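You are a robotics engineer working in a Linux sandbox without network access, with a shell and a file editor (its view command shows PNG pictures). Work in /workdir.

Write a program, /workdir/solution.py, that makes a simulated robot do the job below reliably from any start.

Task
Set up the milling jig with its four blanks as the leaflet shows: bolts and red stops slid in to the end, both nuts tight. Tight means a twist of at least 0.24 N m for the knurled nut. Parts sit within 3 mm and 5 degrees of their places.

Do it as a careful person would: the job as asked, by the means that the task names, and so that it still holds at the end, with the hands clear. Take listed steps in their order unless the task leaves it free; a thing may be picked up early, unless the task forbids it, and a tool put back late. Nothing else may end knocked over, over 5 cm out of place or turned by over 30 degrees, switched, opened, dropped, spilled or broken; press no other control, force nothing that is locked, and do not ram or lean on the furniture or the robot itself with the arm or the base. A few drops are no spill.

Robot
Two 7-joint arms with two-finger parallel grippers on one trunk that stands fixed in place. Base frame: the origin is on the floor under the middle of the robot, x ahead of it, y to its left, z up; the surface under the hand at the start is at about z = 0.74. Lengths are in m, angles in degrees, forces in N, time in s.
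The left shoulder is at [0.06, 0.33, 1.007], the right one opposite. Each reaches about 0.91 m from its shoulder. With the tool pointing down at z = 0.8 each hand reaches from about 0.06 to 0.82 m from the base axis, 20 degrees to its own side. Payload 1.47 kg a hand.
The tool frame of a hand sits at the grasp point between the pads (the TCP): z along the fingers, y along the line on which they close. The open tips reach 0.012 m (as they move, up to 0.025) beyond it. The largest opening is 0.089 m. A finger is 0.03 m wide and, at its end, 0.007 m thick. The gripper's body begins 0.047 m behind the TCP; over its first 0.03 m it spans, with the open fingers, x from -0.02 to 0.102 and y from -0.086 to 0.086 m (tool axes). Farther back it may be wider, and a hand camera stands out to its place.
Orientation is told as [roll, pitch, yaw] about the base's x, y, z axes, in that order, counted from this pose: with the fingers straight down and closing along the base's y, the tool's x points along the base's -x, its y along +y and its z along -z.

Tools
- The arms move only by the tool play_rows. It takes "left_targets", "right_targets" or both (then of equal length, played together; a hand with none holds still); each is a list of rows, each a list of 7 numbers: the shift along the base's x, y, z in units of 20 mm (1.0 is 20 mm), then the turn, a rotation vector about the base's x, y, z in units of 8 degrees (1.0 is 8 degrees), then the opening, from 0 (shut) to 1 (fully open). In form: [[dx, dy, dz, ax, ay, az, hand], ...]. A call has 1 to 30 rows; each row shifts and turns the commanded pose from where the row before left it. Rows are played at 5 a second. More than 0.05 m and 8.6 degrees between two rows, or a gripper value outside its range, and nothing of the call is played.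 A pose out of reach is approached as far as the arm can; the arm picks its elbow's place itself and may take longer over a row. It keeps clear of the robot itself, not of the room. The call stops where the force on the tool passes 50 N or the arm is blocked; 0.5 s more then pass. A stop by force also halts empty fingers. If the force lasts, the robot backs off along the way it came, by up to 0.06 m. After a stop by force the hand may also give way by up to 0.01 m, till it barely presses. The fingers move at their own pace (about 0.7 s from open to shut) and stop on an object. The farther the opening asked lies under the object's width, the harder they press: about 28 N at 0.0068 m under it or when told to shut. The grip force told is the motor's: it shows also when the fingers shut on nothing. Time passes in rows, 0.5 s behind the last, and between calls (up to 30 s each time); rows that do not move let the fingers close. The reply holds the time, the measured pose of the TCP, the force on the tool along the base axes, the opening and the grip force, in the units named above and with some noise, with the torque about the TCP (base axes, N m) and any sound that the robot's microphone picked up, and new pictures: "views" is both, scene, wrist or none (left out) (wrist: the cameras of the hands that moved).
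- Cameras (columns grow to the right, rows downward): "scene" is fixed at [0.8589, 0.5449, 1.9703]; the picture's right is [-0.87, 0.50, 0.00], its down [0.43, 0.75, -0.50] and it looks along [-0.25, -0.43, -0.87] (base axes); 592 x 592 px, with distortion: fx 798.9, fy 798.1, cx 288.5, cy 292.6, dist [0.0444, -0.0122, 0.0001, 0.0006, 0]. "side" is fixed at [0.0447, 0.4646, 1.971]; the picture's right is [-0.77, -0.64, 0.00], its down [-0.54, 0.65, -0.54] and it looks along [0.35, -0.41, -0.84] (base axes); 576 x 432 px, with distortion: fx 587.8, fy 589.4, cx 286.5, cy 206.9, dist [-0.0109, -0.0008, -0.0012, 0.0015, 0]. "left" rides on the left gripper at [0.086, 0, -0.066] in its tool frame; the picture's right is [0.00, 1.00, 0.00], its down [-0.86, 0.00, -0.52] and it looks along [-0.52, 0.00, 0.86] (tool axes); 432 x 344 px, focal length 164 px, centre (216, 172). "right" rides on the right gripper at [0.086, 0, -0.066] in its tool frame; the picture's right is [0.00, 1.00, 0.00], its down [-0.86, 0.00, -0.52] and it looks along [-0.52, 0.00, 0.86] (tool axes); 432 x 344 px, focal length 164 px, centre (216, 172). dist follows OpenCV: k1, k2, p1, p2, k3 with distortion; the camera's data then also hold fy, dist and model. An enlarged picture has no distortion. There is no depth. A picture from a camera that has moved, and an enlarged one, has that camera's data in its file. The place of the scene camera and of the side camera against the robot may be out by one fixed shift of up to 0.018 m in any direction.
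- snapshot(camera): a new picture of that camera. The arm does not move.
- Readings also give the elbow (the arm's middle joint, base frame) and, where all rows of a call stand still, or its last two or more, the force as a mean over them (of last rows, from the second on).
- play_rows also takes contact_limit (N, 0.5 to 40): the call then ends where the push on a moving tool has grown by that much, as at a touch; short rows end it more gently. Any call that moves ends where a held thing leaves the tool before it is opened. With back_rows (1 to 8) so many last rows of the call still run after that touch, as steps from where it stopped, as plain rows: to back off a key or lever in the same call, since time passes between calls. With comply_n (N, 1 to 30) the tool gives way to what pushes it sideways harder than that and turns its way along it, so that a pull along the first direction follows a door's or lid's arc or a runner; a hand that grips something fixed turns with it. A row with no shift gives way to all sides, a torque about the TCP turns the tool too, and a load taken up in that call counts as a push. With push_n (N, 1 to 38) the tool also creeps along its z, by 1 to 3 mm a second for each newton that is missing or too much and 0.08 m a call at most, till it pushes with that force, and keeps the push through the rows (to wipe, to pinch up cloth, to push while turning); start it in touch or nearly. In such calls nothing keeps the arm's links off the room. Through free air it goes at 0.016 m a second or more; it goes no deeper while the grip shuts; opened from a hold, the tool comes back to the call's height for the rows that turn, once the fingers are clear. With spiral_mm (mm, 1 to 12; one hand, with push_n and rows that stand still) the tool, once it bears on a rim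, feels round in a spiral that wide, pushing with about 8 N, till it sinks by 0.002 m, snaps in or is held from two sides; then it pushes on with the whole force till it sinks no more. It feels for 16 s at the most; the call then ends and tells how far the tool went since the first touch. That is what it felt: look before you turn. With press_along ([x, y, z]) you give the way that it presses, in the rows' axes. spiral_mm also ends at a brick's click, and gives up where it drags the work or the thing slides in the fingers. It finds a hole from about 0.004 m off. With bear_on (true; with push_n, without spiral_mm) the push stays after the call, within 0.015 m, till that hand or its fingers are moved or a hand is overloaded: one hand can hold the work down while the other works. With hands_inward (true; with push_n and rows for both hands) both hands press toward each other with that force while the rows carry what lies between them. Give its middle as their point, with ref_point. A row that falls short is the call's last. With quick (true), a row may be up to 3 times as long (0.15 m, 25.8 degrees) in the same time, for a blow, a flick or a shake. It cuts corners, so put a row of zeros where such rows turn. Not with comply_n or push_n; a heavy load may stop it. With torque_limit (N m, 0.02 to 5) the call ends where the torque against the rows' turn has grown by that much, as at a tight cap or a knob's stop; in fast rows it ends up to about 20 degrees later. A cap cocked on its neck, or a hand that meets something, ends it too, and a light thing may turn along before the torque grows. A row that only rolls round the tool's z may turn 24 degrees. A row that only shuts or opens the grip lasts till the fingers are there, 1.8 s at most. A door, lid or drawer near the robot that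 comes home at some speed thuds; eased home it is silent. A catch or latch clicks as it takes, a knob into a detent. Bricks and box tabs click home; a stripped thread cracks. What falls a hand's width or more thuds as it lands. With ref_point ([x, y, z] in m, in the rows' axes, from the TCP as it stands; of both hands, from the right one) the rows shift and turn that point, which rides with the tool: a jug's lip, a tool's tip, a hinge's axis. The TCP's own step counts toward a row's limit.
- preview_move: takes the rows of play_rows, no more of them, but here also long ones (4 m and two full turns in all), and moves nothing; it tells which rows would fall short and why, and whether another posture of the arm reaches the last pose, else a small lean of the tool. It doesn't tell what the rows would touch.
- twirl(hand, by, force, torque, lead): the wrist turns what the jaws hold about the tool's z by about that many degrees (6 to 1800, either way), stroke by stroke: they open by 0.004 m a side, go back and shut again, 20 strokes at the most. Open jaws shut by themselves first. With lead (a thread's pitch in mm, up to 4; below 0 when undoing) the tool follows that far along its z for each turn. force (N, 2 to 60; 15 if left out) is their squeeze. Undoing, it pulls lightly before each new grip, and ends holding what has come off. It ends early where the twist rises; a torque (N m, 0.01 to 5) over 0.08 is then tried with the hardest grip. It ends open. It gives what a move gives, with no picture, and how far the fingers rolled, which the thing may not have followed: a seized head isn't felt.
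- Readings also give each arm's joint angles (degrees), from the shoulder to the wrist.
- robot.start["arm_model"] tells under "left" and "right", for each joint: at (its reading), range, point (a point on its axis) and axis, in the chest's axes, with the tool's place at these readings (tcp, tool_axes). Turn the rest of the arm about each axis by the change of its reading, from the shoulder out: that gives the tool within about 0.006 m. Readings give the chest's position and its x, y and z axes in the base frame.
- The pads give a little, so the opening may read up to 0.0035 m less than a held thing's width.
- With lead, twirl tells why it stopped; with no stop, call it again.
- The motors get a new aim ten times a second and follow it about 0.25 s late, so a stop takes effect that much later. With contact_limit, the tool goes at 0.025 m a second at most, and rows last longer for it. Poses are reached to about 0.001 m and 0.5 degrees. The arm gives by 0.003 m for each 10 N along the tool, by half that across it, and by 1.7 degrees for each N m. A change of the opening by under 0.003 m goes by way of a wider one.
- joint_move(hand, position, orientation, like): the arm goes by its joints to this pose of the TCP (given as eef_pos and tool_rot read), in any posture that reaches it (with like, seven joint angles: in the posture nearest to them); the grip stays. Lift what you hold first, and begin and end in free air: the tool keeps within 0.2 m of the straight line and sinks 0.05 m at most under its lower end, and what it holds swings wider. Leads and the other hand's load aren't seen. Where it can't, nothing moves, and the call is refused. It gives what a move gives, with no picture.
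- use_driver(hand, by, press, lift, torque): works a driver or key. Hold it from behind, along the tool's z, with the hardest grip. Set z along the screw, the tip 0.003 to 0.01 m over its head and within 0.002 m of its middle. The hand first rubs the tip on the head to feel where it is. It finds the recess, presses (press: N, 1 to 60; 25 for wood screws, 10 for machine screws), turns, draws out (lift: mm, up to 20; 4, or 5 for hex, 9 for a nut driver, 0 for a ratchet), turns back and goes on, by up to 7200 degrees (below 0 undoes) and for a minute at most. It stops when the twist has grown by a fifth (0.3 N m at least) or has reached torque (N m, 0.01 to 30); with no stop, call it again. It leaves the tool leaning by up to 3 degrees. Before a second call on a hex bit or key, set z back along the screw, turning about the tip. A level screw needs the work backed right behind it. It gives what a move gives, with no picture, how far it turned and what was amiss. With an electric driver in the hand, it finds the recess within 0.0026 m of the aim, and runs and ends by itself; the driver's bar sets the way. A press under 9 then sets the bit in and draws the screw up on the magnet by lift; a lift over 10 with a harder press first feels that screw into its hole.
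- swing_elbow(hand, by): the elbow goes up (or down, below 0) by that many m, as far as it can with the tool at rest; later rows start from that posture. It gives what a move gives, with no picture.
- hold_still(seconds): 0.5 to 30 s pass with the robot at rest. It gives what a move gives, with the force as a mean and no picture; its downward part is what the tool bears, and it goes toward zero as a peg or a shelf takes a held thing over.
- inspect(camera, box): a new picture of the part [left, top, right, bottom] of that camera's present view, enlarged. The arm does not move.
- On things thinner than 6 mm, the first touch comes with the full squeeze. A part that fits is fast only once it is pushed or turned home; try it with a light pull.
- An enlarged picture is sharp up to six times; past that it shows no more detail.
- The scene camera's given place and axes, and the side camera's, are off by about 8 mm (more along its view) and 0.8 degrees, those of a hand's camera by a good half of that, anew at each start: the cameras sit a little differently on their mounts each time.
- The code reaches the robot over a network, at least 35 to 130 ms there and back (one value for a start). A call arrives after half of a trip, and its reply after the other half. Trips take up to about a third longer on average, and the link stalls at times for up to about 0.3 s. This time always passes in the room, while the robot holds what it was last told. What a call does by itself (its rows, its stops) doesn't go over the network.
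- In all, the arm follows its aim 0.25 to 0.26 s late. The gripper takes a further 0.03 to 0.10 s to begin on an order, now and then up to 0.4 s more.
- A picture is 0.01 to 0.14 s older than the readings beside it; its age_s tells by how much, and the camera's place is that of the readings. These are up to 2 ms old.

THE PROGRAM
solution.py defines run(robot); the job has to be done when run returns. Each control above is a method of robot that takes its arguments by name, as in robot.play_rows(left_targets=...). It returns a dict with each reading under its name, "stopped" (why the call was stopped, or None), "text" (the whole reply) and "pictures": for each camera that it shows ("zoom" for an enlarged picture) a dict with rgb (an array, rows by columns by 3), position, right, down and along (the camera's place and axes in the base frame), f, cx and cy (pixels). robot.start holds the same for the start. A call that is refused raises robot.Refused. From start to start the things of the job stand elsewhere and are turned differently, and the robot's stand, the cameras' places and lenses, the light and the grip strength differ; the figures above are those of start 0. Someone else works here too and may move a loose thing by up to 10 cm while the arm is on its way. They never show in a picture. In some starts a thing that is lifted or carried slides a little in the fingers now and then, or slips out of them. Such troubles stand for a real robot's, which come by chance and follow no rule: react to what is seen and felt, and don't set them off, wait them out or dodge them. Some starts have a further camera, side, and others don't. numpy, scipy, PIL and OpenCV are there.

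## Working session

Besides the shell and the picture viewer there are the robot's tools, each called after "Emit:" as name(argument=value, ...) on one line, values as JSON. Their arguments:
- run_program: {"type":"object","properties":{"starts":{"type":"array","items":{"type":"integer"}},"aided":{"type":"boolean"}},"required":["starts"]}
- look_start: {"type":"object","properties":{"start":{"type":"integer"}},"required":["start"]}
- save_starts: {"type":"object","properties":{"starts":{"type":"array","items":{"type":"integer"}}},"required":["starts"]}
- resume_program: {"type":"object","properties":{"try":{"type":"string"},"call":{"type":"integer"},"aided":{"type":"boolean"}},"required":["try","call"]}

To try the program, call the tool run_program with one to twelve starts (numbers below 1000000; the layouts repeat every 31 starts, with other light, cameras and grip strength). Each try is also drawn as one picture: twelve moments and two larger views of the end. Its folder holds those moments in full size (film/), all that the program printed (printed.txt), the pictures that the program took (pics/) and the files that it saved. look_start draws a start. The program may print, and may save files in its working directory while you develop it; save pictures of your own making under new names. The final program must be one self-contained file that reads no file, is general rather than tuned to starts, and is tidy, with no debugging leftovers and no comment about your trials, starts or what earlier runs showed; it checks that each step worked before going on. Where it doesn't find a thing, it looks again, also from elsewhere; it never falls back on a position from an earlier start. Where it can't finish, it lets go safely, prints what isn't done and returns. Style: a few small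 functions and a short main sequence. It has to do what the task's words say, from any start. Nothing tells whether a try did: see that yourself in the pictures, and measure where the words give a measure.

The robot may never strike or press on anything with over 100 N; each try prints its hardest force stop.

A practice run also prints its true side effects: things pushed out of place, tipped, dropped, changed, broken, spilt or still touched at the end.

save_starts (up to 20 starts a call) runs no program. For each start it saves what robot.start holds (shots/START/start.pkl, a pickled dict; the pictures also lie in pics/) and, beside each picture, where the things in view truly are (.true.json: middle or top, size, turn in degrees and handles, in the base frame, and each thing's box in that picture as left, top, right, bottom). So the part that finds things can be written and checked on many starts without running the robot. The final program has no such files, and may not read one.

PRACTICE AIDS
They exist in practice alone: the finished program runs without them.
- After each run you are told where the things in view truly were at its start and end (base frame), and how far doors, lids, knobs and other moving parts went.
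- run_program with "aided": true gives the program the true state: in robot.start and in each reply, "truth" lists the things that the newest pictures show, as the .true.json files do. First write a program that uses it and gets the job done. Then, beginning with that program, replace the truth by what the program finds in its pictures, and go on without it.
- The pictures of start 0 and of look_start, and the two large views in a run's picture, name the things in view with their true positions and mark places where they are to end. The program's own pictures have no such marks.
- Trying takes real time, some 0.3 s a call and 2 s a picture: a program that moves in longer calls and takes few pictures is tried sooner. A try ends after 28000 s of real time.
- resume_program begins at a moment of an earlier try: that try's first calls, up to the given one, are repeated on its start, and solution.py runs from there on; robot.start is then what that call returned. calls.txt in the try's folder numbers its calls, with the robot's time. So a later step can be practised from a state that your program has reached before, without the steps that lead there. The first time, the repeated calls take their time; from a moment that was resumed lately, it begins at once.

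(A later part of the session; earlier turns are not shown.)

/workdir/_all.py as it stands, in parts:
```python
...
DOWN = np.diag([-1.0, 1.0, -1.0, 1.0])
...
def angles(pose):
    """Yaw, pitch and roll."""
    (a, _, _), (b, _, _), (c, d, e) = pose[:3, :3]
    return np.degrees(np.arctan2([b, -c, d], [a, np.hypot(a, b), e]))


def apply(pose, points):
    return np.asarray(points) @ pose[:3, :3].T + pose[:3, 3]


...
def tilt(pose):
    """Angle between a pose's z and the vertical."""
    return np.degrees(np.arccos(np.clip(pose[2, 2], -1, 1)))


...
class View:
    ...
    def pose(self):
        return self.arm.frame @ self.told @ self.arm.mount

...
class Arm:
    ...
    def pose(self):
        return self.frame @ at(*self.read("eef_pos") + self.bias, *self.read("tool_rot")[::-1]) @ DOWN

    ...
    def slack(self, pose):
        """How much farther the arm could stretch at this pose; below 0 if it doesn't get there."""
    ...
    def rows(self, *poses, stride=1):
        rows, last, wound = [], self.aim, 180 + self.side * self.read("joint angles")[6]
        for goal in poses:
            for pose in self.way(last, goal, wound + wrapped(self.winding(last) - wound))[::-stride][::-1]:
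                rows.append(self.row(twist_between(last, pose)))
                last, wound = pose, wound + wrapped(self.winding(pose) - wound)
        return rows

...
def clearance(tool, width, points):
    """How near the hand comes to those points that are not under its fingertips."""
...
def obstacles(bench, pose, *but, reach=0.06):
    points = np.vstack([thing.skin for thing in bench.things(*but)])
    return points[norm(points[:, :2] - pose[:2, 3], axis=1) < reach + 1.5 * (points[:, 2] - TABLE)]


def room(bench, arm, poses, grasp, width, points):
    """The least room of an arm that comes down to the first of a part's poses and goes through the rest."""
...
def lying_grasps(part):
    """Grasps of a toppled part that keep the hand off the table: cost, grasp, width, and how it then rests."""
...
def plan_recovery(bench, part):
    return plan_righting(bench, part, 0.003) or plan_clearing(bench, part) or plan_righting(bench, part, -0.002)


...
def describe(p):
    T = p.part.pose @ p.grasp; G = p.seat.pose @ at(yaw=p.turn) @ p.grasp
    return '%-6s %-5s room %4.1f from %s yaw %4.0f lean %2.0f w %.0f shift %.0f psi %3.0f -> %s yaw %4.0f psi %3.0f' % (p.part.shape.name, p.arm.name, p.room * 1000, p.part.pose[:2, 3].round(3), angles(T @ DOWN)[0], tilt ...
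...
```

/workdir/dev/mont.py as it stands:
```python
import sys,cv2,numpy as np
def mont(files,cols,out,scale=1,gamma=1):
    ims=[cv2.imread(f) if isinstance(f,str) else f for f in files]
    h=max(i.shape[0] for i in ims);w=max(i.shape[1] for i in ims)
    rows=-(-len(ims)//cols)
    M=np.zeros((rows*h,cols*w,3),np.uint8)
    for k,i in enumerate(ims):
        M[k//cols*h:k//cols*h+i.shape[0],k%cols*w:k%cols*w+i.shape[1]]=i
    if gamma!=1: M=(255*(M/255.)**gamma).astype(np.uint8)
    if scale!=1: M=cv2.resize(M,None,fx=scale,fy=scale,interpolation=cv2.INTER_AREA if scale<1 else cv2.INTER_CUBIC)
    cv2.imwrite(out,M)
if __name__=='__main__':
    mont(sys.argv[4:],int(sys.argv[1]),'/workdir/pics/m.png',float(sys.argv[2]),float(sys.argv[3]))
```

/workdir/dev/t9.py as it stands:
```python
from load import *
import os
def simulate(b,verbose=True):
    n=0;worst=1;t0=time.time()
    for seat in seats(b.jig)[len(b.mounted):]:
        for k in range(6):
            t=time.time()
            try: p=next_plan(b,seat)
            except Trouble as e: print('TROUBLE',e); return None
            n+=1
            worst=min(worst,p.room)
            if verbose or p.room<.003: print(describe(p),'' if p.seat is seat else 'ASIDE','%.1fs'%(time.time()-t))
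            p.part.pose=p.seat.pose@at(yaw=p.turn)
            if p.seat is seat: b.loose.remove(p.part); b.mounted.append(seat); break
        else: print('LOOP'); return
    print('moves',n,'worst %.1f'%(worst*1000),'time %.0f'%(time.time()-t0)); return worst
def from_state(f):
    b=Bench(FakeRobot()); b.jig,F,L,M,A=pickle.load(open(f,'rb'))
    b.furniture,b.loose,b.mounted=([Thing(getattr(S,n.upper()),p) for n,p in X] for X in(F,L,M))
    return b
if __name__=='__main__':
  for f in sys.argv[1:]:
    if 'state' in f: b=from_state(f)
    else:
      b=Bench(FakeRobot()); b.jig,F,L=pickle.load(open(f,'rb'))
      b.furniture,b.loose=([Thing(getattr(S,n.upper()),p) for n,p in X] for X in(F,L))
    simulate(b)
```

Emit:
run_program(starts=[62,63,64,65,66,67,68,69,70,71,72,73], aided=true)

```text
start 62: the program ran to its end; ended at 2564 s after 1182 calls; force stops 0; side effects: fx liner1 was dropped, not set down; fx pin was dropped, not set down; fx liner2 was dropped, not set down; picture: runs/026_start62/film.png
truly, at the start (base frame, m): bronze liner middle [0.591, 0.219, 0.757], turned -118.0 degrees; flanged blank middle [0.47, 0.26, 0.771], turned -69.0 degrees; bronze liner middle [0.344, 0.134, 0.757], turned -148.0 degrees; flanged blank middle [0.397, 0.038, 0.771], turned 137.0 degrees; bronze liner middle [0.67, 0.214, 0.757], turned 25.0 degrees; flanged blank middle [0.62, -0.025, 0.771], turned 150.0 degrees; bronze liner middle [0.601, 0.317, 0.757], turned -80.0 degrees; flanged blank middle [0.615, 0.091, 0.771], turned 164.0 degrees; slot bolt middle [0.657, -0.232, 0.79], turned -80.0 degrees; slot stop middle [0.548, -0.287, 0.76], turned -109.0 degrees; bridge clamp middle [0.548, -0.394, 0.747], turned -147.0 degrees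; thick washer middle [0.628, -0.327, 0.744], turned -70.0 degrees; slot bolt middle [0.741, -0.256, 0.79], turned -51.0 degrees; slot stop middle [0.449, -0.338, 0.76], turned -118.0 degrees; bridge clamp middle [0.628, -0.128, 0.747], turned -38.0 degrees; thick washer middle [0.482, -0.507, 0.744], turned -58.0 degrees
truly, at the end (base frame, m): bronze liner middle [0.54, -0.095, 0.777], turned -149.0 degrees; flanged blank middle [0.47, 0.26, 0.771], turned -69.0 degrees; bronze liner middle [0.54, -0.185, 0.777], turned -158.0 degrees; flanged blank middle [0.371, -0.048, 0.771], turned 127.0 degrees; bronze liner middle [0.526, -0.031, 0.806], turned 174.0 degrees; flanged blank middle [0.62, -0.025, 0.771], turned 150.0 degrees; bronze liner middle [0.54, -0.001, 0.791], turned 142.0 degrees; flanged blank middle [0.615, 0.091, 0.771], turned 164.0 degrees; slot bolt middle [0.54, 0.04, 0.81], turned -90.0 degrees; slot stop middle [0.504, -0.14, 0.78], turned -90.0 degrees; bridge clamp middle [0.548, -0.394, 0.747], turned -147.0 degrees; thick washer middle [0.628, -0.327, 0.744], turned -70.0 degrees; slot bolt middle [0.54, -0.14, 0.81], turned -90.0 degrees; slot stop middle [0.504, 0.04, 0.78], turned -90.0 degrees; bridge clamp middle [0.628, -0.128, 0.747], turned -38.0 degrees; thick washer middle [0.482, -0.507, 0.744], turned -58.0 degrees
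Not done, as no liner stands ready. Still to be mounted: liner, liner, blank, blank, blank, blank, clamp, clamp, washer, washer, nut, nut.

start 63: the program ran to its end; ended at 3085 s after 1404 calls; force stops 0; side effects: fx bridge1 was dropped, not set down; fx nut1 was dropped, not set down; fx blank0 was dropped, not set down; fx blank3 was dropped, not set down; fx blank1 was dropped, not set down; fx bridge0 was dropped, not set down; picture: runs/026_start63/film.png
truly, at the start (base frame, m): bronze liner middle [0.293, 0.4, 0.757], turned 17.0 degrees; flanged blank middle [0.662, 0.146, 0.771], turned -23.0 degrees; bronze liner middle [0.432, 0.446, 0.757], turned -71.0 degrees; flanged blank middle [0.72, 0.577, 0.771], turned 94.0 degrees; bronze liner middle [0.412, 0.091, 0.757], turned 123.0 degrees; flanged blank middle [0.765, 0.481, 0.771], turned -164.0 degrees; bronze liner middle [0.463, 0.337, 0.757], turned 46.0 degrees; flanged blank middle [0.675, 0.292, 0.771], turned -59.0 degrees; slot bolt middle [0.685, -0.188, 0.79], turned -66.0 degrees; slot stop middle [0.663, -0.034, 0.76], turned 164.0 degrees; bridge clamp middle [0.421, -0.099, 0.747], turned -180.0 degrees; thick washer middle [0.654, -0.279, 0.744], turned -142.0 degrees; slot bolt middle [0.621, -0.182, 0.79], turned -99.0 degrees; slot stop middle [0.788, -0.228, 0.76], turned 63.0 degrees; bridge clamp middle [0.6, -0.257, 0.747], turned 85.0 degrees; thick washer middle [0.545, -0.306, 0.744], turned 159.0 degrees
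truly, at the end (base frame, m): bronze liner middle [0.59, 0.095, 0.777], turned -24.0 degrees; flanged blank middle [0.591, -0.084, 0.791], turned 17.0 degrees; bronze liner middle [0.59, 0.005, 0.777], turned -122.0 degrees; flanged blank middle [0.591, 0.095, 0.791], turned -19.0 degrees; bronze liner middle [0.59, 0.185, 0.777], turned 115.0 degrees; flanged blank middle [0.591, 0.185, 0.791], turned -80.0 degrees; bronze liner middle [0.59, -0.084, 0.777], turned 6.0 degrees; flanged blank middle [0.591, 0.005, 0.791], turned -98.0 degrees; slot bolt middle [0.59, -0.04, 0.81], turned -94.0 degrees; slot stop middle [0.553, 0.141, 0.78], turned -90.0 degrees; bridge clamp middle [0.59, 0.14, 0.829], turned -90.0 degrees; thick washer middle [0.59, -0.039, 0.84], turned -135.0 degrees; slot bolt middle [0.59, 0.14, 0.81], turned -94.0 degrees; slot stop middle [0.553, -0.04, 0.78], turned -90.0 degrees; bridge clamp middle [0.59, -0.039, 0.829], turned -90.0 degrees; thick washer middle [0.59, 0.14, 0.84], turned 175.0 degrees
The jig is set up.

start 64: the program ran to its end; ended at 1393 s after 465 calls; force stops 0; side effects: fx bolt1 was dropped, not set down; picture: runs/026_start64/film.png
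truly, at the start (base frame, m): bronze liner middle [0.667, 0.107, 0.757], turned -17.0 degrees; flanged blank middle [0.627, 0.306, 0.771], turned -65.0 degrees; bronze liner middle [0.438, 0.278, 0.757], turned -66.0 degrees; flanged blank middle [0.397, 0.457, 0.771], turned 81.0 degrees; bronze liner middle [0.743, 0.422, 0.757], turned -132.0 degrees; flanged blank middle [0.676, 0.63, 0.771], turned -148.0 degrees; bronze liner middle [0.534, 0.594, 0.757], turned -155.0 degrees; flanged blank middle [0.606, 0.46, 0.771], turned -167.0 degrees; slot bolt middle [0.697, -0.113, 0.79], turned -66.0 degrees; slot stop middle [0.592, -0.132, 0.76], turned -103.0 degrees; bridge clamp middle [0.388, -0.038, 0.747], turned -49.0 degrees; thick washer middle [0.695, -0.039, 0.744], turned 68.0 degrees; slot bolt middle [0.677, -0.184, 0.79], turned -95.0 degrees; slot stop middle [0.477, -0.143, 0.76], turned 52.0 degrees; bridge clamp middle [0.362, -0.13, 0.747], turned -2.0 degrees; thick washer middle [0.52, -0.383, 0.744], turned -179.0 degrees
truly, at the end (base frame, m): bronze liner middle [0.668, 0.107, 0.757], turned -17.0 degrees; flanged blank middle [0.627, 0.306, 0.771], turned -65.0 degrees; flanged blank middle [0.397, 0.457, 0.771], turned 81.0 degrees; bronze liner middle [0.743, 0.422, 0.757], turned -132.0 degrees; flanged blank middle [0.676, 0.63, 0.771], turned -148.0 degrees; bronze liner middle [0.534, 0.594, 0.757], turned -155.0 degrees; flanged blank middle [0.606, 0.46, 0.771], turned -167.0 degrees; slot bolt middle [0.644, 0.079, 0.766], turned -13.0 degrees; slot stop middle [0.569, -0.129, 0.76], turned -102.0 degrees; thick washer middle [0.695, -0.039, 0.744], turned 68.0 degrees; slot bolt middle [0.59, 0.191, 0.81], turned 90.0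 degrees; slot stop middle [0.477, -0.143, 0.76], turned 52.0 degrees; thick washer middle [0.52, -0.386, 0.744], turned -174.0 degrees; setting pin middle [0.585, -0.396, 0.765], turned 124.0 degrees; knurled nut middle [0.654, -0.281, 0.75], turned 153.0 degrees
Not done, as no bolt stands ready. Still to be mounted: bolt, stop, stop, pin, liner, liner, liner, liner, blank, blank, blank, blank, clamp, clamp, washer, washer, nut, nut.

start 65: the program ran to its end; ended at 1054 s after 399 calls; force stops 0; side effects: none; picture: runs/026_start65/film.png
truly, at the start (base frame, m): bronze liner middle [0.491, 0.076, 0.757], turned -95.0 degrees; flanged blank middle [0.681, -0.144, 0.771], turned 158.0 degrees; bronze liner middle [0.426, -0.136, 0.757], turned -80.0 degrees; flanged blank middle [0.793, 0.136, 0.771], turned -148.0 degrees; bronze liner middle [0.589, 0.329, 0.757], turned -166.0 degrees; flanged blank middle [0.614, 0.093, 0.771], turned -139.0 degrees; bronze liner middle [0.693, 0.337, 0.757], turned 44.0 degrees; flanged blank middle [0.611, 0.208, 0.771], turned -19.0 degrees; slot bolt middle [0.621, -0.391, 0.79], turned -80.0 degrees; slot stop middle [0.696, -0.267, 0.76], turned -152.0 degrees; bridge clamp middle [0.357, -0.212, 0.747], turned -45.0 degrees; thick washer middle [0.333, -0.304, 0.744], turned -7.0 degrees; slot bolt middle [0.584, -0.48, 0.79], turned -87.0 degrees; slot stop middle [0.64, -0.459, 0.76], turned -77.0 degrees; bridge clamp middle [0.714, -0.573, 0.747], turned -176.0 degrees; thick washer middle [0.476, -0.322, 0.744], turned 45.0 degrees
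truly, at the end (base frame, m): bronze liner middle [0.491, 0.076, 0.757], turned -95.0 degrees; flanged blank middle [0.681, -0.144, 0.771], turned 158.0 degrees; bronze liner middle [0.337, -0.039, 0.757], turned -158.0 degrees; flanged blank middle [0.793, 0.136, 0.771], turned -148.0 degrees; bronze liner middle [0.589, 0.329, 0.757], turned -166.0 degrees; flanged blank middle [0.614, 0.093, 0.771], turned -139.0 degrees; bronze liner middle [0.693, 0.337, 0.757], turned 44.0 degrees; flanged blank middle [0.611, 0.208, 0.771], turned -19.0 degrees; slot bolt middle [0.59, -0.06, 0.81], turned -90.0 degrees; slot stop middle [0.554, -0.06, 0.78], turned -90.0 degrees; bridge clamp middle [0.357, -0.212, 0.747], turned -45.0 degrees; thick washer middle [0.333, -0.304, 0.744], turned -7.0 degrees; slot bolt middle [0.59, -0.24, 0.81], turned -90.0 degrees; slot stop middle [0.455, -0.18, 0.748], turned 25.0 degrees; bridge clamp middle [0.714, -0.573, 0.747], turned -176.0 degrees; thick washer middle [0.477, -0.322, 0.744], turned 45.0 degrees
Not done, as a liner slipped out of the right hand. Still to be mounted: stop, pin, liner, liner, liner, liner, blank, blank, blank, blank, clamp, clamp, washer, washer, nut, nut.

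start 66: the program ran to its end; ended at 918 s after 377 calls; force stops 0; side effects: fx bolt1 was dropped, not set down; picture: runs/026_start66/film.png
truly, at the start (base frame, m): bronze liner middle [0.484, -0.057, 0.757], turned 145.0 degrees; flanged blank middle [0.373, 0.194, 0.771], turned -158.0 degrees; bronze liner middle [0.635, 0.262, 0.757], turned 158.0 degrees; flanged blank middle [0.709, 0.028, 0.771], turned -105.0 degrees; bronze liner middle [0.681, 0.468, 0.757], turned -166.0 degrees; flanged blank middle [0.757, 0.369, 0.771], turned -91.0 degrees; bronze liner middle [0.437, 0.336, 0.757], turned -59.0 degrees; flanged blank middle [0.769, 0.206, 0.771], turned -91.0 degrees; slot bolt middle [0.757, -0.278, 0.79], turned -106.0 degrees; slot stop middle [0.767, -0.143, 0.76], turned 159.0 degrees; bridge clamp middle [0.452, -0.448, 0.747], turned 73.0 degrees; thick washer middle [0.524, -0.342, 0.744], turned 118.0 degrees; slot bolt middle [0.672, -0.366, 0.79], turned -125.0 degrees; slot stop middle [0.722, -0.393, 0.76], turned -15.0 degrees; bridge clamp middle [0.649, -0.311, 0.747], turned 178.0 degrees; thick washer middle [0.534, -0.408, 0.744], turned 166.0 degrees
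truly, at the end (base frame, m): bronze liner middle [0.484, -0.057, 0.757], turned 145.0 degrees; flanged blank middle [0.373, 0.194, 0.771], turned -158.0 degrees; bronze liner middle [0.635, 0.262, 0.757], turned 158.0 degrees; flanged blank middle [0.709, 0.028, 0.771], turned -105.0 degrees; bronze liner middle [0.681, 0.468, 0.757], turned -166.0 degrees; flanged blank middle [0.757, 0.369, 0.771], turned -91.0 degrees; bronze liner middle [0.437, 0.336, 0.757], turned -59.0 degrees; flanged blank middle [0.769, 0.206, 0.771], turned -91.0 degrees; slot bolt middle [0.64, -0.14, 0.81], turned -93.0 degrees; slot stop middle [0.798, -0.088, 0.748], turned -2.0 degrees; bridge clamp middle [0.39, -0.088, 0.747], turned 180.0 degrees; thick washer middle [0.524, -0.342, 0.744], turned 118.0 degrees; slot bolt middle [0.64, 0.041, 0.81], turned 90.0 degrees; slot stop middle [0.604, 0.04, 0.78], turned -90.0 degrees; bridge clamp middle [0.649, -0.311, 0.747], turned 179.0 degrees; thick washer middle [0.534, -0.414, 0.744], turned 171.0 degrees
Not done, as no stop stands ready. Still to be mounted: stop, pin, liner, liner, liner, liner, blank, blank, blank, blank, clamp, clamp, washer, washer, nut, nut.

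start 67: the program ran to its end; ended at 418 s after 215 calls; force stops 0; side effects: none; picture: runs/026_start67/film.png
truly, at the start (base frame, m): bronze liner middle [0.625, 0.369, 0.757], turned -148.0 degrees; flanged blank middle [0.615, 0.024, 0.771], turned -169.0 degrees; bronze liner middle [0.31, 0.248, 0.757], turned -167.0 degrees; flanged blank middle [0.424, 0.398, 0.771], turned 10.0 degrees; bronze liner middle [0.309, 0.033, 0.757], turned -44.0 degrees; flanged blank middle [0.402, -0.021, 0.771], turned 36.0 degrees; bronze liner middle [0.607, 0.176, 0.757], turned -85.0 degrees; flanged blank middle [0.748, 0.191, 0.771], turned 67.0 degrees; slot bolt middle [0.652, -0.219, 0.79], turned -122.0 degrees; slot stop middle [0.435, -0.334, 0.76], turned -92.0 degrees; bridge clamp middle [0.626, -0.452, 0.747], turned 86.0 degrees; thick washer middle [0.408, -0.403, 0.744], turned -89.0 degrees; slot bolt middle [0.682, -0.405, 0.79], turned -84.0 degrees; slot stop middle [0.612, -0.375, 0.76], turned -86.0 degrees; bridge clamp middle [0.358, -0.275, 0.747], turned 124.0 degrees; thick washer middle [0.349, -0.534, 0.744], turned -179.0 degrees
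truly, at the end (base frame, m): bronze liner middle [0.625, 0.369, 0.757], turned -148.0 degrees; flanged blank middle [0.615, 0.024, 0.771], turned -169.0 degrees; bronze liner middle [0.31, 0.248, 0.757], turned -167.0 degrees; flanged blank middle [0.424, 0.398, 0.771], turned 10.0 degrees; bronze liner middle [0.309, 0.033, 0.757], turned -44.0 degrees; flanged blank middle [0.368, 0.02, 0.771], turned 31.0 degrees; bronze liner middle [0.607, 0.176, 0.757], turned -85.0 degrees; flanged blank middle [0.748, 0.191, 0.771], turned 67.0 degrees; slot bolt middle [0.54, -0.01, 0.81], turned -90.0 degrees; slot stop middle [0.435, -0.334, 0.76], turned -92.0 degrees; bridge clamp middle [0.626, -0.452, 0.747], turned 86.0 degrees; thick washer middle [0.408, -0.403, 0.744], turned -89.0 degrees; slot bolt middle [0.289, -0.341, 0.748], turned 102.0 degrees; slot stop middle [0.612, -0.37, 0.76], turned -83.0 degrees; bridge clamp middle [0.358, -0.275, 0.747], turned 124.0 degrees; thick washer middle [0.349, -0.534, 0.744], turned -179.0 degrees
Not done, as the right arm doesn't get to its place. Still to be mounted: bolt, stop, stop, pin, liner, liner, liner, liner, blank, blank, blank, blank, clamp, clamp, washer, washer, nut, nut.

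start 68: the program ran to its end; ended at 366 s after 171 calls; force stops 0; side effects: none; picture: runs/026_start68/film.png
truly, at the start (base frame, m): bronze liner middle [0.372, 0.071, 0.757], turned -147.0 degrees; flanged blank middle [0.609, 0.033, 0.771], turned -150.0 degrees; bronze liner middle [0.266, 0.277, 0.757], turned -51.0 degrees; flanged blank middle [0.636, 0.268, 0.771], turned -174.0 degrees; bronze liner middle [0.592, 0.408, 0.757], turned -105.0 degrees; flanged blank middle [0.51, 0.303, 0.771], turned -105.0 degrees; bronze liner middle [0.389, 0.223, 0.757], turned -21.0 degrees; flanged blank middle [0.612, 0.117, 0.771], turned 85.0 degrees; slot bolt middle [0.611, -0.207, 0.79], turned -55.0 degrees; slot stop middle [0.417, -0.172, 0.76], turned -83.0 degrees; bridge clamp middle [0.756, -0.285, 0.747], turned 38.0 degrees; thick washer middle [0.586, -0.435, 0.744], turned -52.0 degrees; slot bolt middle [0.555, -0.347, 0.79], turned -128.0 degrees; slot stop middle [0.537, -0.281, 0.76], turned -100.0 degrees; bridge clamp middle [0.448, -0.333, 0.747], turned -171.0 degrees; thick washer middle [0.478, -0.494, 0.744], turned 179.0 degrees
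truly, at the end (base frame, m): bronze liner middle [0.372, 0.071, 0.757], turned -147.0 degrees; flanged blank middle [0.609, 0.033, 0.771], turned -150.0 degrees; bronze liner middle [0.266, 0.277, 0.757], turned -51.0 degrees; flanged blank middle [0.636, 0.268, 0.771], turned -174.0 degrees; bronze liner middle [0.592, 0.408, 0.757], turned -105.0 degrees; flanged blank middle [0.51, 0.303, 0.771], turned -105.0 degrees; bronze liner middle [0.389, 0.223, 0.757], turned -21.0 degrees; flanged blank middle [0.612, 0.117, 0.771], turned 85.0 degrees; slot bolt middle [0.54, -0.14, 0.81], turned -90.0 degrees; slot stop middle [0.504, 0.04, 0.78], turned -91.0 degrees; bridge clamp middle [0.756, -0.285, 0.747], turned 38.0 degrees; thick washer middle [0.586, -0.435, 0.744], turned -52.0 degrees; slot bolt middle [0.54, 0.04, 0.81], turned -90.0 degrees; slot stop middle [0.504, -0.14, 0.78], turned -91.0 degrees; bridge clamp middle [0.448, -0.333, 0.747], turned -171.0 degrees; thick washer middle [0.478, -0.494, 0.744], turned 179.0 degrees
Not done, as no pin stands ready. Still to be mounted: pin, liner, liner, liner, liner, blank, blank, blank, blank, clamp, clamp, washer, washer, nut, nut.

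start 69: the program ran to its end; ended at 1405 s after 633 calls; force stops 0; side effects: fx liner2 on the floor; fx bolt0 was dropped, not set down; fx liner0 was dropped, not set down; fx pin was dropped, not set down; picture: runs/026_start69/film.png
truly, at the start (base frame, m): bronze liner middle [0.48, 0.398, 0.757], turned -76.0 degrees; flanged blank middle [0.75, 0.436, 0.771], turned 107.0 degrees; bronze liner middle [0.599, 0.346, 0.757], turned -3.0 degrees; flanged blank middle [0.485, 0.214, 0.771], turned 52.0 degrees; bronze liner middle [0.871, 0.313, 0.757], turned -82.0 degrees; flanged blank middle [0.726, 0.22, 0.771], turned -4.0 degrees; bronze liner middle [0.8, 0.284, 0.757], turned 172.0 degrees; flanged blank middle [0.377, 0.435, 0.771], turned 96.0 degrees; slot bolt middle [0.739, -0.129, 0.79], turned -121.0 degrees; slot stop middle [0.736, -0.078, 0.76], turned -119.0 degrees; bridge clamp middle [0.741, -0.414, 0.747], turned -25.0 degrees; thick washer middle [0.732, 0.014, 0.744], turned 130.0 degrees; slot bolt middle [0.679, -0.271, 0.79], turned -84.0 degrees; slot stop middle [0.624, -0.252, 0.76], turned -105.0 degrees; bridge clamp middle [0.828, -0.261, 0.747], turned 166.0 degrees; thick washer middle [0.479, -0.173, 0.744], turned 25.0 degrees
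truly, at the end (base frame, m): bronze liner middle [0.64, -0.085, 0.777], turned -55.0 degrees; flanged blank middle [0.75, 0.436, 0.771], turned 107.0 degrees; bronze liner middle [0.641, 0.005, 0.777], turned -43.0 degrees; flanged blank middle [0.485, 0.214, 0.771], turned 52.0 degrees; flanged blank middle [0.726, 0.22, 0.771], turned -4.0 degrees; bronze liner middle [0.64, 0.095, 0.777], turned 143.0 degrees; flanged blank middle [0.377, 0.435, 0.771], turned 96.0 degrees; slot bolt middle [0.64, -0.04, 0.81], turned -90.0 degrees; slot stop middle [0.604, -0.04, 0.78], turned -90.0 degrees; bridge clamp middle [0.741, -0.414, 0.747], turned -25.0 degrees; thick washer middle [0.732, 0.014, 0.744], turned 130.0 degrees; slot bolt middle [0.64, 0.14, 0.81], turned -90.0 degrees; slot stop middle [0.603, 0.14, 0.78], turned -90.0 degrees; bridge clamp middle [0.828, -0.261, 0.747], turned 166.0 degrees; thick washer middle [0.479, -0.173, 0.744], turned 25.0 degrees; setting pin middle [0.6, 0.051, 0.785], turned -84.0 degrees
Not done, as no liner stands ready. Still to be mounted: liner, blank, blank, blank, blank, clamp, clamp, washer, washer, nut, nut.

start 70: the program ran to its end; ended at 809 s after 313 calls; force stops 0; side effects: none; picture: runs/026_start70/film.png
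truly, at the start (base frame, m): bronze liner middle [0.347, 0.244, 0.757], turned 74.0 degrees; flanged blank middle [0.656, 0.009, 0.771], turned -171.0 degrees; bronze liner middle [0.389, 0.132, 0.757], turned 116.0 degrees; flanged blank middle [0.803, 0.386, 0.771], turned -78.0 degrees; bronze liner middle [0.45, 0.357, 0.757], turned 86.0 degrees; flanged blank middle [0.538, 0.281, 0.771], turned -8.0 degrees; bronze liner middle [0.505, 0.547, 0.757], turned 7.0 degrees; flanged blank middle [0.656, 0.465, 0.771], turned -54.0 degrees; slot bolt middle [0.688, -0.154, 0.79], turned -103.0 degrees; slot stop middle [0.667, -0.065, 0.76], turned 113.0 degrees; bridge clamp middle [0.606, -0.39, 0.747], turned 82.0 degrees; thick washer middle [0.629, -0.156, 0.744], turned 91.0 degrees; slot bolt middle [0.548, -0.275, 0.79], turned -120.0 degrees; slot stop middle [0.585, -0.226, 0.76], turned -66.0 degrees; bridge clamp middle [0.368, -0.406, 0.747], turned 110.0 degrees; thick washer middle [0.616, -0.283, 0.744], turned 121.0 degrees
truly, at the end (base frame, m): bronze liner middle [0.347, 0.244, 0.757], turned 74.0 degrees; flanged blank middle [0.657, 0.009, 0.771], turned -171.0 degrees; bronze liner middle [0.389, 0.132, 0.757], turned 116.0 degrees; flanged blank middle [0.803, 0.386, 0.771], turned -78.0 degrees; bronze liner middle [0.45, 0.357, 0.757], turned 86.0 degrees; flanged blank middle [0.538, 0.281, 0.771], turned -8.0 degrees; bronze liner middle [0.505, 0.547, 0.757], turned 7.0 degrees; flanged blank middle [0.656, 0.465, 0.771], turned -54.0 degrees; slot bolt middle [0.59, -0.039, 0.81], turned -91.0 degrees; slot stop middle [0.464, 0.025, 0.748], turned -79.0 degrees; bridge clamp middle [0.606, -0.39, 0.747], turned 82.0 degrees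; thick washer middle [0.629, -0.156, 0.744], turned 91.0 degrees; slot bolt middle [0.59, 0.14, 0.81], turned -90.0 degrees; slot stop middle [0.554, 0.14, 0.78], turned -90.0 degrees; bridge clamp middle [0.368, -0.406, 0.747], turned 110.0 degrees; thick washer middle [0.616, -0.283, 0.744], turned 121.0 degrees
Not done, as no stop stands ready. Still to be mounted: stop, pin, liner, liner, liner, liner, blank, blank, blank, blank, clamp, clamp, washer, washer, nut, nut.

start 71: the program ran to its end; ended at 721 s after 255 calls; force stops 0; side effects: none; picture: runs/026_start71/film.png
truly, at the start (base frame, m): bronze liner middle [0.441, 0.221, 0.757], turned 64.0 degrees; flanged blank middle [0.605, 0.305, 0.771], turned -4.0 degrees; bronze liner middle [0.679, 0.318, 0.757], turned -82.0 degrees; flanged blank middle [0.639, 0.419, 0.771], turned -101.0 degrees; bronze liner middle [0.838, 0.352, 0.757], turned 25.0 degrees; flanged blank middle [0.689, 0.2, 0.771], turned -73.0 degrees; bronze liner middle [0.552, 0.512, 0.757], turned -1.0 degrees; flanged blank middle [0.387, 0.351, 0.771], turned -77.0 degrees; slot bolt middle [0.585, -0.115, 0.79], turned -60.0 degrees; slot stop middle [0.725, 0.067, 0.76], turned 138.0 degrees; bridge clamp middle [0.428, -0.429, 0.747], turned -154.0 degrees; thick washer middle [0.415, -0.025, 0.744], turned -178.0 degrees; slot bolt middle [0.658, -0.207, 0.79], turned -95.0 degrees; slot stop middle [0.547, -0.202, 0.76], turned -84.0 degrees; bridge clamp middle [0.803, -0.227, 0.747], turned -66.0 degrees; thick washer middle [0.478, -0.163, 0.744], turned -2.0 degrees
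truly, at the end (base frame, m): bronze liner middle [0.441, 0.221, 0.757], turned 64.0 degrees; flanged blank middle [0.605, 0.305, 0.771], turned -4.0 degrees; bronze liner middle [0.679, 0.318, 0.757], turned -82.0 degrees; flanged blank middle [0.639, 0.419, 0.771], turned -101.0 degrees; bronze liner middle [0.838, 0.352, 0.757], turned 25.0 degrees; flanged blank middle [0.689, 0.2, 0.771], turned -73.0 degrees; bronze liner middle [0.552, 0.512, 0.757], turned -1.0 degrees; flanged blank middle [0.387, 0.351, 0.771], turned -77.0 degrees; slot bolt middle [0.59, 0.191, 0.81], turned 91.0 degrees; slot stop middle [0.725, 0.067, 0.76], turned 138.0 degrees; bridge clamp middle [0.428, -0.429, 0.747], turned -154.0 degrees; thick washer middle [0.415, -0.025, 0.744], turned -178.0 degrees; slot bolt middle [0.513, -0.048, 0.767], turned 94.0 degrees; slot stop middle [0.547, -0.202, 0.76], turned -84.0 degrees; bridge clamp middle [0.803, -0.227, 0.747], turned -66.0 degrees; thick washer middle [0.478, -0.163, 0.744], turned -2.0 degrees
Not done, as no bolt stands ready. Still to be mounted: bolt, stop, stop, pin, liner, liner, liner, liner, blank, blank, blank, blank, clamp, clamp, washer, washer, nut, nut.

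start 72: the program ran to its end; ended at 1790 s after 765 calls; force stops 0; side effects: fx liner3 was dropped, not set down; fx liner0 was dropped, not set down; fx bolt0 was dropped, not set down; fx liner2 was dropped, not set down; fx bolt1 was dropped, not set down; picture: runs/026_start72/film.png
truly, at the start (base frame, m): bronze liner middle [0.69, 0.273, 0.757], turned -79.0 degrees; flanged blank middle [0.447, 0.152, 0.771], turned 118.0 degrees; bronze liner middle [0.697, 0.033, 0.757], turned -81.0 degrees; flanged blank middle [0.583, 0.212, 0.771], turned 67.0 degrees; bronze liner middle [0.471, 0.431, 0.757], turned 89.0 degrees; flanged blank middle [0.702, 0.506, 0.771], turned -178.0 degrees; bronze liner middle [0.664, 0.363, 0.757], turned -62.0 degrees; flanged blank middle [0.565, 0.408, 0.771], turned 53.0 degrees; slot bolt middle [0.695, -0.239, 0.79], turned -109.0 degrees; slot stop middle [0.578, -0.23, 0.76], turned -93.0 degrees; bridge clamp middle [0.502, -0.242, 0.747], turned 73.0 degrees; thick washer middle [0.422, -0.041, 0.744], turned -77.0 degrees; slot bolt middle [0.687, -0.165, 0.79], turned -63.0 degrees; slot stop middle [0.658, -0.314, 0.76], turned -117.0 degrees; bridge clamp middle [0.394, -0.128, 0.747], turned 86.0 degrees; thick washer middle [0.474, -0.066, 0.744], turned -21.0 degrees
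truly, at the end (base frame, m): bronze liner middle [0.324, -0.16, 0.762], turned -33.0 degrees; flanged blank middle [0.447, 0.152, 0.771], turned 118.0 degrees; bronze liner middle [0.697, 0.033, 0.757], turned -81.0 degrees; flanged blank middle [0.583, 0.212, 0.771], turned 67.0 degrees; bronze liner middle [0.493, 0.632, 0.757], turned 92.0 degrees; flanged blank middle [0.702, 0.506, 0.771], turned -178.0 degrees; bronze liner middle [0.59, -0.045, 0.794], turned -152.0 degrees; flanged blank middle [0.565, 0.408, 0.771], turned 53.0 degrees; slot bolt middle [0.59, 0.09, 0.81], turned -91.0 degrees; slot stop middle [0.554, -0.09, 0.78], turned -90.0 degrees; bridge clamp middle [0.502, -0.242, 0.747], turned 73.0 degrees; thick washer middle [0.422, -0.041, 0.744], turned -77.0 degrees; slot bolt middle [0.59, -0.09, 0.81], turned -90.0 degrees; slot stop middle [0.554, 0.09, 0.78], turned -90.0 degrees; bridge clamp middle [0.39, -0.127, 0.747], turned 80.0 degrees; thick washer middle [0.474, -0.066, 0.744], turned -21.0 degrees
Not done, as a liner slipped out of the right hand. Still to be mounted: liner, liner, liner, liner, blank, blank, blank, blank, clamp, clamp, washer, washer, nut, nut.

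start 73: the program ran to its end; ended at 563 s after 173 calls; force stops 0; side effects: none; picture: runs/026_start73/film.png
truly, at the start (base frame, m): bronze liner middle [0.321, 0.048, 0.757], turned 58.0 degrees; flanged blank middle [0.517, 0.198, 0.771], turned 29.0 degrees; bronze liner middle [0.273, 0.324, 0.757], turned 43.0 degrees; flanged blank middle [0.554, 0.294, 0.771], turned -149.0 degrees; bronze liner middle [0.739, 0.322, 0.757], turned -75.0 degrees; flanged blank middle [0.633, 0.001, 0.771], turned -4.0 degrees; bronze liner middle [0.465, 0.317, 0.757], turned 77.0 degrees; flanged blank middle [0.613, 0.086, 0.771], turned -165.0 degrees; slot bolt middle [0.572, -0.289, 0.79], turned -118.0 degrees; slot stop middle [0.663, -0.122, 0.76], turned -86.0 degrees; bridge clamp middle [0.433, -0.445, 0.747], turned 168.0 degrees; thick washer middle [0.623, -0.455, 0.744], turned -32.0 degrees; slot bolt middle [0.643, -0.279, 0.79], turned -61.0 degrees; slot stop middle [0.611, -0.208, 0.76], turned -106.0 degrees; bridge clamp middle [0.45, -0.365, 0.747], turned -176.0 degrees; thick washer middle [0.531, -0.448, 0.744], turned 82.0 degrees
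truly, at the end (base frame, m): bronze liner middle [0.321, 0.048, 0.757], turned 58.0 degrees; flanged blank middle [0.517, 0.198, 0.771], turned 29.0 degrees; bronze liner middle [0.273, 0.324, 0.757], turned 43.0 degrees; flanged blank middle [0.554, 0.294, 0.771], turned -149.0 degrees; bronze liner middle [0.739, 0.322, 0.757], turned -75.0 degrees; flanged blank middle [0.633, 0.001, 0.771], turned -4.0 degrees; flanged blank middle [0.613, 0.086, 0.771], turned -165.0 degrees; slot bolt middle [0.57, -0.182, 0.788], turned -89.0 degrees; slot stop middle [0.663, -0.122, 0.76], turned -86.0 degrees; bridge clamp middle [0.433, -0.445, 0.747], turned 168.0 degrees; thick washer middle [0.623, -0.455, 0.744], turned -32.0 degrees; slot bolt middle [0.54, 0.04, 0.81], turned -90.0 degrees; slot stop middle [0.613, -0.211, 0.76], turned -106.0 degrees; bridge clamp middle [0.45, -0.365, 0.747], turned -176.0 degrees; thick washer middle [0.531, -0.448, 0.744], turned 82.0 degrees; setting pin middle [0.635, -0.341, 0.765], turned 29.0 degrees
Not done, as no bolt stands ready. Still to be mounted: bolt, stop, stop, pin, liner, liner, liner, liner, blank, blank, blank, blank, clamp, clamp, washer, washer, nut, nut.
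```

```bash
cd /workdir; for r in runs/026_*; do echo "$(basename $r) drops $(grep -c '=== DROP' $r/log.txt) $(grep -h '=== DROP' $r/log.txt | awk '{printf "%s%s ",$8,$10}')"; grep -h "TROUBLE" $r/log.txt | grep -v "=== DROP\|slipped out" | cut -c1-6,17-150 | sed 's/TROUBLE//' | tail -7; done
```

```text
026_start62 drops 9 pin7 pin8 pin9 liner6 liner13 liner7 liner5 liner5 liner11 
  913  a liner is no longer where it was
 1160  a liner has slid in the fingers
 2530  no liner stands ready
 2530  === FAILED no liner stands ready
 2534  === LOST bronze liner [ 0.526 -0.031  0.806] [-0.0178  0.0156  0.066 ]
 2545  === LOST bronze liner [ 0.54  -0.001  0.791] [-0.0036  0.0455  0.051 ]
026_start63 drops 33 stop6 stop7 stop5 liner11 liner5 liner4 blank6 blank7 blank6 blank10 blank5 blank5 blank5 blank5 blank4 blank5 blank5 clamp7 clamp6 clamp7 clamp10 washer5 washer6 washer4 washer6 washer7 nut6 nut4 nut8 nut8 nut6 nut5 nut7 
 2108  a clamp has slid in the fingers
026_start64 drops 9 bolt7 bolt5 bolt5 bolt8 bolt15 bolt5 bolt7 bolt12 bolt5 
 1370  no bolt stands ready
 1370  === FAILED no bolt stands ready
 1376  === LOST slot bolt [0.644 0.079 0.766] [ 0.0524 -0.0221  0.026 ]
026_start65 drops 10 stop10 stop6 stop6 stop6 stop5 stop6 stop6 stop6 stop5 liner6 
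 1032  === LOST bronze liner [ 0.337 -0.039  0.757] [-0.2567  0.1048  0.017 ]
026_start66 drops 10 bolt6 bolt7 bolt6 bolt4 bolt5 bolt7 bolt7 bolt5 stop4 stop10 
  912  no stop stands ready
  912  === FAILED no stop stands ready
026_start67 drops 1 bolt7 
  322  the right arm doesn't get to its place
  341  the right arm doesn't get to its place
  358  the right arm doesn't get to its place
  376  the right arm doesn't get to its place
  393  the right arm doesn't get to its place
  393  === FAILED the right arm doesn't get to its place
  402  === LOST flanged blank [0.368 0.02  0.771] [-0.1694  0.1187  0.031 ]
026_start68 drops 1 bolt5 
  126  a bolt has slid in the fingers
  360  no pin stands ready
  360  === FAILED no pin stands ready
026_start69 drops 12 bolt5 bolt7 stop9 pin6 pin4 pin4 pin7 pin6 pin5 liner12 liner6 liner11 
 1110  a liner is no longer where it was
 1380  no liner stands ready
 1380  === FAILED no liner stands ready
 1384  === LOST bronze liner [0.291 2.025 0.021] [-0.3476  1.9804 -0.719 ]
026_start70 drops 5 stop12 stop6 stop10 stop5 stop9 
  744  the fingers met something on the way to a stop
  804  no stop stands ready
  804  === FAILED no stop stands ready
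026_start71 drops 3 bolt6 bolt7 bolt12 
  690  no bolt stands ready
  690  === FAILED no bolt stands ready
  705  === LOST slot bolt [ 0.513 -0.048  0.767] [-0.0831 -0.1553  0.027 ]
026_start72 drops 9 bolt5 bolt11 liner5 liner12 liner9 liner6 liner5 liner5 liner10 
  473  a liner is no longer where it was
 1762  === LOST bronze liner [ 0.324 -0.16   0.762] [-0.2677 -0.1592  0.022 ]
 1773  === LOST bronze liner [ 0.59  -0.045  0.794] [-0.0022 -0.0432  0.054 ]
026_start73 drops 1 bolt8 
  541  no bolt stands ready
  541  === FAILED no bolt stands ready
  547  === LOST slot bolt [ 0.57  -0.182  0.788] [ 0.0319 -0.14    0.048 ]
```

```bash
cd /workdir; python dev/brief.py 026_start68 | cut -c1-200 | head -40; grep "seen pin" runs/026_start68/log.txt | head -12; python dev/brief.py 026_start67 | cut -c1-260 | head -20
```

```text
== 026_start68
  76    !! missing []
  76 bolt   r r7.0 L0 w10 s0 |m -0.2,0.1 0d q0.74 |h -2.2,0.3,49.9 1,-0,-0 q0.04/0.58/0.46 j0.4 q0.86
 126    !! TROUBLE a bolt has slid in the fingers
       |h -0.4,-0.1,0.0 -0,0,0 q0.66/0.63/0.53 set 0.3,-0.5,-2.7
 150    !! recognise bolt [ 0.3727 -0.0421  0.7895] 0 -0.8763 [0.7031 0.1314 0.1514]
 150    !! found bolt [ 0.3727 -0.0421] 0
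 161    !! missing []
 161 bolt   r r7.0 L0 w10 s0 |m -0.0,0.1 4d q0.73
 178    !! TROUBLE === DROP 1 bolt row 5
       |h -0.4,-0.1,7.8 1,-0,0 q0.21/0.60/0.46 j0.2 q0.85 apr 0.2,-0.1,0.2 sli 0.8,-0.4,0.5 |m 0.1,-0.5 8d q0.63
 203 bolt   r r7.0 L0 w10 s0 |m -0.5,-0.3 2d q0.72 |h 0.0,0.2,-0.0 -0,0,0 q0.72/0.60/0.52 j0.7 q0.78 apr 0.1,-0.1,-0.8 sli 0.5,-0.2,-0.6 |m -0.4,-0.4 -0d q0.63
 240 stop   r r7.0 L0 w11 s0 |m -0.1,-0.1 0d q0.70 |h 0.4,1.0,0.0 1,-0,-0 q0.65/0.63/0.57 j0.3 q0.73 apr -0.0,0.0,0.2 sli -45.8,-1.5,0.2 sli 0.3,0.5,-0.1 |m 0.5,-0.2 -1d q0.64
 281 stop   r r7.0 L0 w11 s0 |m 0.3,-0.1 -0d q0.71 |h 0.0,1.1,-0.0 1,-0,-0 q0.65/0.62/0.56 j0.3 q0.70 apr 0.1,0.1,2.1 sli -44.9,-0.4,2.1 sli -44.9,-0.7,1.9 sli 1.2,1.0,1.8 |m 0.6,-0.7 -3d q0.64
 323 pin    r r7.0 L0 w16 s10 |m 0.5,-0.2 0d q0.77
 342    !! . play_rows {'right_targets': 10} [581.9 -53.1 936.2] [-177.3   -0.    -0.3] F [-0.4 -0.3  0. ] M [ 0.02 -0.11 -0.01] o 0.0001 j [31 24 -4 90  2 66 23] stopped in row 8 (right hand): the he
 342    !! TROUBLE a pin slipped out of the right hand
 353    !! recognise pin [ 0.603  -0.0849  0.7479] 90 96.59 [0.2944 0.7304]
 353    !! found pin [ 0.6059 -0.1092] 90
 353    !! missing []
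 360    !! TROUBLE no pin stands ready
 360    !! TROUBLE === FAILED no pin stands ready
      
end   366  688   89 
   76  192   28    seen pin [ 0.6006 -0.0574] 0 0 0.6705
   76  193   28    seen pin [0.7545 0.4519] 0 0 -0.136
   76  193   29    seen pin [0.7555 0.4708] 0 0 -0.122
   76  194   29    seen pin [0.7688 0.3937] 0 0 0.1037
   76  194   29    seen pin [0.7571 0.5073] 0 0 -0.01313
   76  195   29    seen pin [0.7664 0.4126] 0 0 -0.002741
   76  196   29    seen pin [0.7774 0.5221] 0 0 0.2626
  344  648   83    seen pin [ 0.6132 -0.0648] 0 0 0.05058
  344  648   83    seen pin [ 0.6048 -0.103 ] 0 0 0.1457
  344  649   83    seen pin [0.4142 0.0739] 0 0 0.1084
  344  649   83    seen pin [0.3949 0.0599] 0 0 0.1194
  344  649   83    seen pin [0.4096 0.0582] 0 0 -0.06619
== 026_start67
  76    !! missing []
  76 bolt   r r7.0 L0 w10 s0 |m -0.2,0.2 1d q0.73 |h 0.9,0.2,2.8 2,0,-0 q0.39/0.59/0.49 j0.3 q0.90 apr 0.0,-0.1,0.1 sli -72.2,-0.6,0.1 sli 0.2,-1.0,0.1 |m -0.4,-0.3 4d q0.65
 149 bolt   r r7.0 L0 w10 s0 |m -0.1,-0.1 1d q0.73
 165    !! TROUBLE === DROP 1 bolt row 7
 169    !! | heard: thud
 169    !! TROUBLE a bolt slipped out of the right hand
 183    !! recognise bolt [ 0.5335 -0.3892  0.7474] 93 -76.76 [0.06304 0.4239 0.5237]
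 183    !! found bolt [ 0.5816 -0.3779] 93
 183    !! missing []
 195 bolt   r r7.0 L21 w10 s0 ASIDE |m 0.1,-0.2 0d q0.71 |h 0.0,0.2,6.1 -0,-0,-0 q0.26/0.59/0.51 set -0.5,-0.2,-2.1
 231    !! recognise bolt [ 0.2884 -0.3405  0.7474] 93 -167.4 [0.137 0.3479 0.5527]
 231    !! found bolt [ 0.2992 -0.3888] 93
 243 bolt   r r7.0 L60 w10 s6 ASIDE
 248    !! | right hand out of reach, approached as far as the arm can: row 16 (row 16: joint 2, 4 at its end (1 is at the shoulder); short by 0.013 m and 8.0 degrees)
 249    !! | right hand out of reach, approached as far as the arm can: row 1 (row 1: joint 2, 4 at its end (1 is at the shoulder); short by 0.004 m and 2.0 degrees)
 250    !! | right hand out of reach, approached as far as the arm can: row 2 (row 2: joint 2, 4 at its end (1 is at the shoulder); short by 0.013 m and 7.0 degrees)
 250    !! TROUBLE the right arm doesn't get to its place
 252    !! missing []
 260 bolt   r r7.0 L60 w10 s6 ASIDE
```

```bash
cd /workdir/dev; cat > t22.py <<'EOF'
"""why no righting plan"""
from load import *
from t9 import from_state
for r in sys.argv[1:]:
    b=from_state(sorted(glob.glob(f'/workdir/runs/{r}/state*'))[-1])
    for part in b.loose:
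        if not part.toppled: continue
        print(r,part.shape.name,'jig frame',apply(inv(b.jig),part.middle),angles(inv(b.jig)@part.pose),'leaflet',(inv(b.jig)@b.furniture[0].pose)[:2,3],angles(b.furniture[0].pose)[0])
        pts=obstacles(b,part.pose,part,reach=.3); rows=[]
        for (cost,grasp,width,rest),arm in product(lying_grasps(part),b.arms):
            T=part.pose@grasp
            rows.append((room(b,arm,[part.pose],grasp,width,pts),clearance(T,width,pts),arm.slack(T),arm.name,width,round(tilt(T@DOWN)),round(angles(T@DOWN)[0]),round(tilt(rest))))
        for x in sorted(rows,key=lambda x:(-x[0],-x[1]))[:5]: print('   ',np.round(x[:3],4),x[3:])
        print('   best clearance',[ (round(x[1],4),round(x[2],3),x[3:]) for x in sorted(rows,key=lambda x:-x[1])[:4]])
        t=time.time(); p=plan_recovery(b,part); print('  ->',p and describe(p),time.time()-t)
EOF
python t22.py 026_start68 026_start66 026_start70; rm -f log.txt; cd ..; python dev/brief.py 026_start70 | cut -c1-200 | tail -22; grep "preview" runs/026_start68/log.txt | cut -c1-260 | head
```

```text
026_start68 pin jig frame [ 0.0618 -0.0426  0.0079] [96.5002 90.      0.    ] leaflet [0.1994 0.0629] -7.911280158188801
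    [-0.0025 -0.0025  0.0376] ('left', np.float64(0.049), 0, -173, 90)
    [-0.0025 -0.0025  0.1252] ('right', np.float64(0.049), 0, -173, 90)
    [-0.0025 -0.0025  0.0376] ('left', np.float64(0.049), 0, 7, 90)
    [-0.0025 -0.0025  0.1252] ('right', np.float64(0.049), 0, 7, 90)
    [-0.0042 -0.0042  0.0391] ('right', np.float64(0.049), 21, -173, 90)
   best clearance [(np.float64(-0.0011), -1.0, ('left', np.float64(0.049), 15, 7, 90)), (np.float64(-0.0011), -1.0, ('right', np.float64(0.049), 15, 7, 90)), (np.float64(-0.0024), -1.0, ('left', np.float64(0.049), 12, 7, 90)), (np.float64(-0.0024), -1.0, ('right', np.float64(0.049), 12, 7, 90))]
  -> None 1.4864599704742432
026_start66 stop jig frame [ 0.1584 -0.0378  0.008 ] [-92.5258  -0.      97.7   ] leaflet [ 0.1865 -0.0917] -3.522751591521635
    [-1.      0.032  -0.1026] ('left', 0.016, 0, -2, 98)
    [-1.      0.032  -0.0432] ('right', 0.016, 0, -2, 98)
    [-1.      0.0309 -1.    ] ('left', 0.016, 15, -2, 98)
    [-1.      0.0309 -1.    ] ('right', 0.016, 15, -2, 98)
    [-1.      0.0067 -0.0872] ('left', np.float64(0.0397), 8, -92, 98)
   best clearance [(np.float64(0.032), np.float64(-0.103), ('left', 0.016, 0, -2, 98)), (np.float64(0.032), np.float64(-0.043), ('right', 0.016, 0, -2, 98)), (np.float64(0.0309), -1.0, ('left', 0.016, 15, -2, 98)), (np.float64(0.0309), -1.0, ('right', 0.016, 15, -2, 98))]
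  -> None 1.1386916637420654
026_start70 stop jig frame [-0.1256 -0.0252  0.008 ] [-170.5726   -0.      -97.7   ] leaflet [0.1939 0.0462] -10.04841336724567
    [-0.0022 -0.0022  0.1951] ('left', 0.016, 0, -81, 98)
    [-0.0022 -0.0022  0.1788] ('right', 0.016, 0, -81, 98)
    [-0.0022 -0.0022  0.1951] ('left', 0.016, 0, 99, 98)
    [-0.0022 -0.0022  0.1788] ('right', 0.016, 0, 99, 98)
    [-0.0041 -0.0041  0.2356] ('right', 0.016, 45, -81, 98)
   best clearance [(np.float64(-0.0022), np.float64(0.195), ('left', 0.016, 0, -81, 98)), (np.float64(-0.0022), np.float64(0.179), ('right', 0.016, 0, -81, 98)), (np.float64(-0.0022), np.float64(0.195), ('left', 0.016, 0, 99, 98)), (np.float64(-0.0022), np.float64(0.179), ('right', 0.016, 0, 99, 98))]
  -> None 1.2459394931793213
 568    !! TROUBLE a stop slipped out of the right hand
 589    !! recognise stop [0.3641 0.0741 0.748 ] 98 -58.31 [0.2585 0.5292 0.3365 0.1953 0.2229 0.176]
 589    !! found stop [0.3808 0.0844] 98
 589    !! missing []
 617 stop   l r7.0 L60 w16 s7 ASIDE |m 0.0,0.0 -0d q0.59 |h -1.1,-0.0,-0.0 -2,-0,0 q0.63/0.54/0.50 set 0.0,-0.8,0.6
 655    !! recognise stop [0.3786 0.0126 0.7599] 0 -146.9 [0.714 0.2527 0.25 0.4155 0.3429 0.2739]
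 655    !! found stop [0.3786 0.0126] 0
 655 stop   l r7.0 L0 w11 s0 |m -0.3,-0.1 1d q0.69
 686    !! TROUBLE === DROP 5 stop row 9
 690    !! | heard: thud
 690    !! TROUBLE a stop slipped out of the left hand
 707    !! recognise stop [0.4628 0.0285 0.748 ] 98 -169.5 [0.2739 0.4033 0.6326 0.2208 0.2057 0.2128]
 707    !! found stop [0.4593 0.0478] 98
 707    !! missing []
 732 stop   l r-1.9 L0 w16 s4 ASIDE |m 0.3,0.3 0d q0.57
 744    !! TROUBLE the fingers met something on the way to a stop
 746    !! missing []
 750 stop   r r7.0 L0 w11 s0 |m 0.2,-0.2 -0d q0.70 |h 0.4,0.3,0.0 1,-0,-0 q0.50/0.48/0.39 j0.9 q0.85 apr -0.2,-0.2,-0.1 sli 0.8,-0.2,-0.3 |m 0.2,0.1 2d q0.64
 804    !! TROUBLE no stop stands ready
 804    !! TROUBLE === FAILED no stop stands ready
      
end   809 1578  320 
  126  300   45       preview 5 every row is in reach
```

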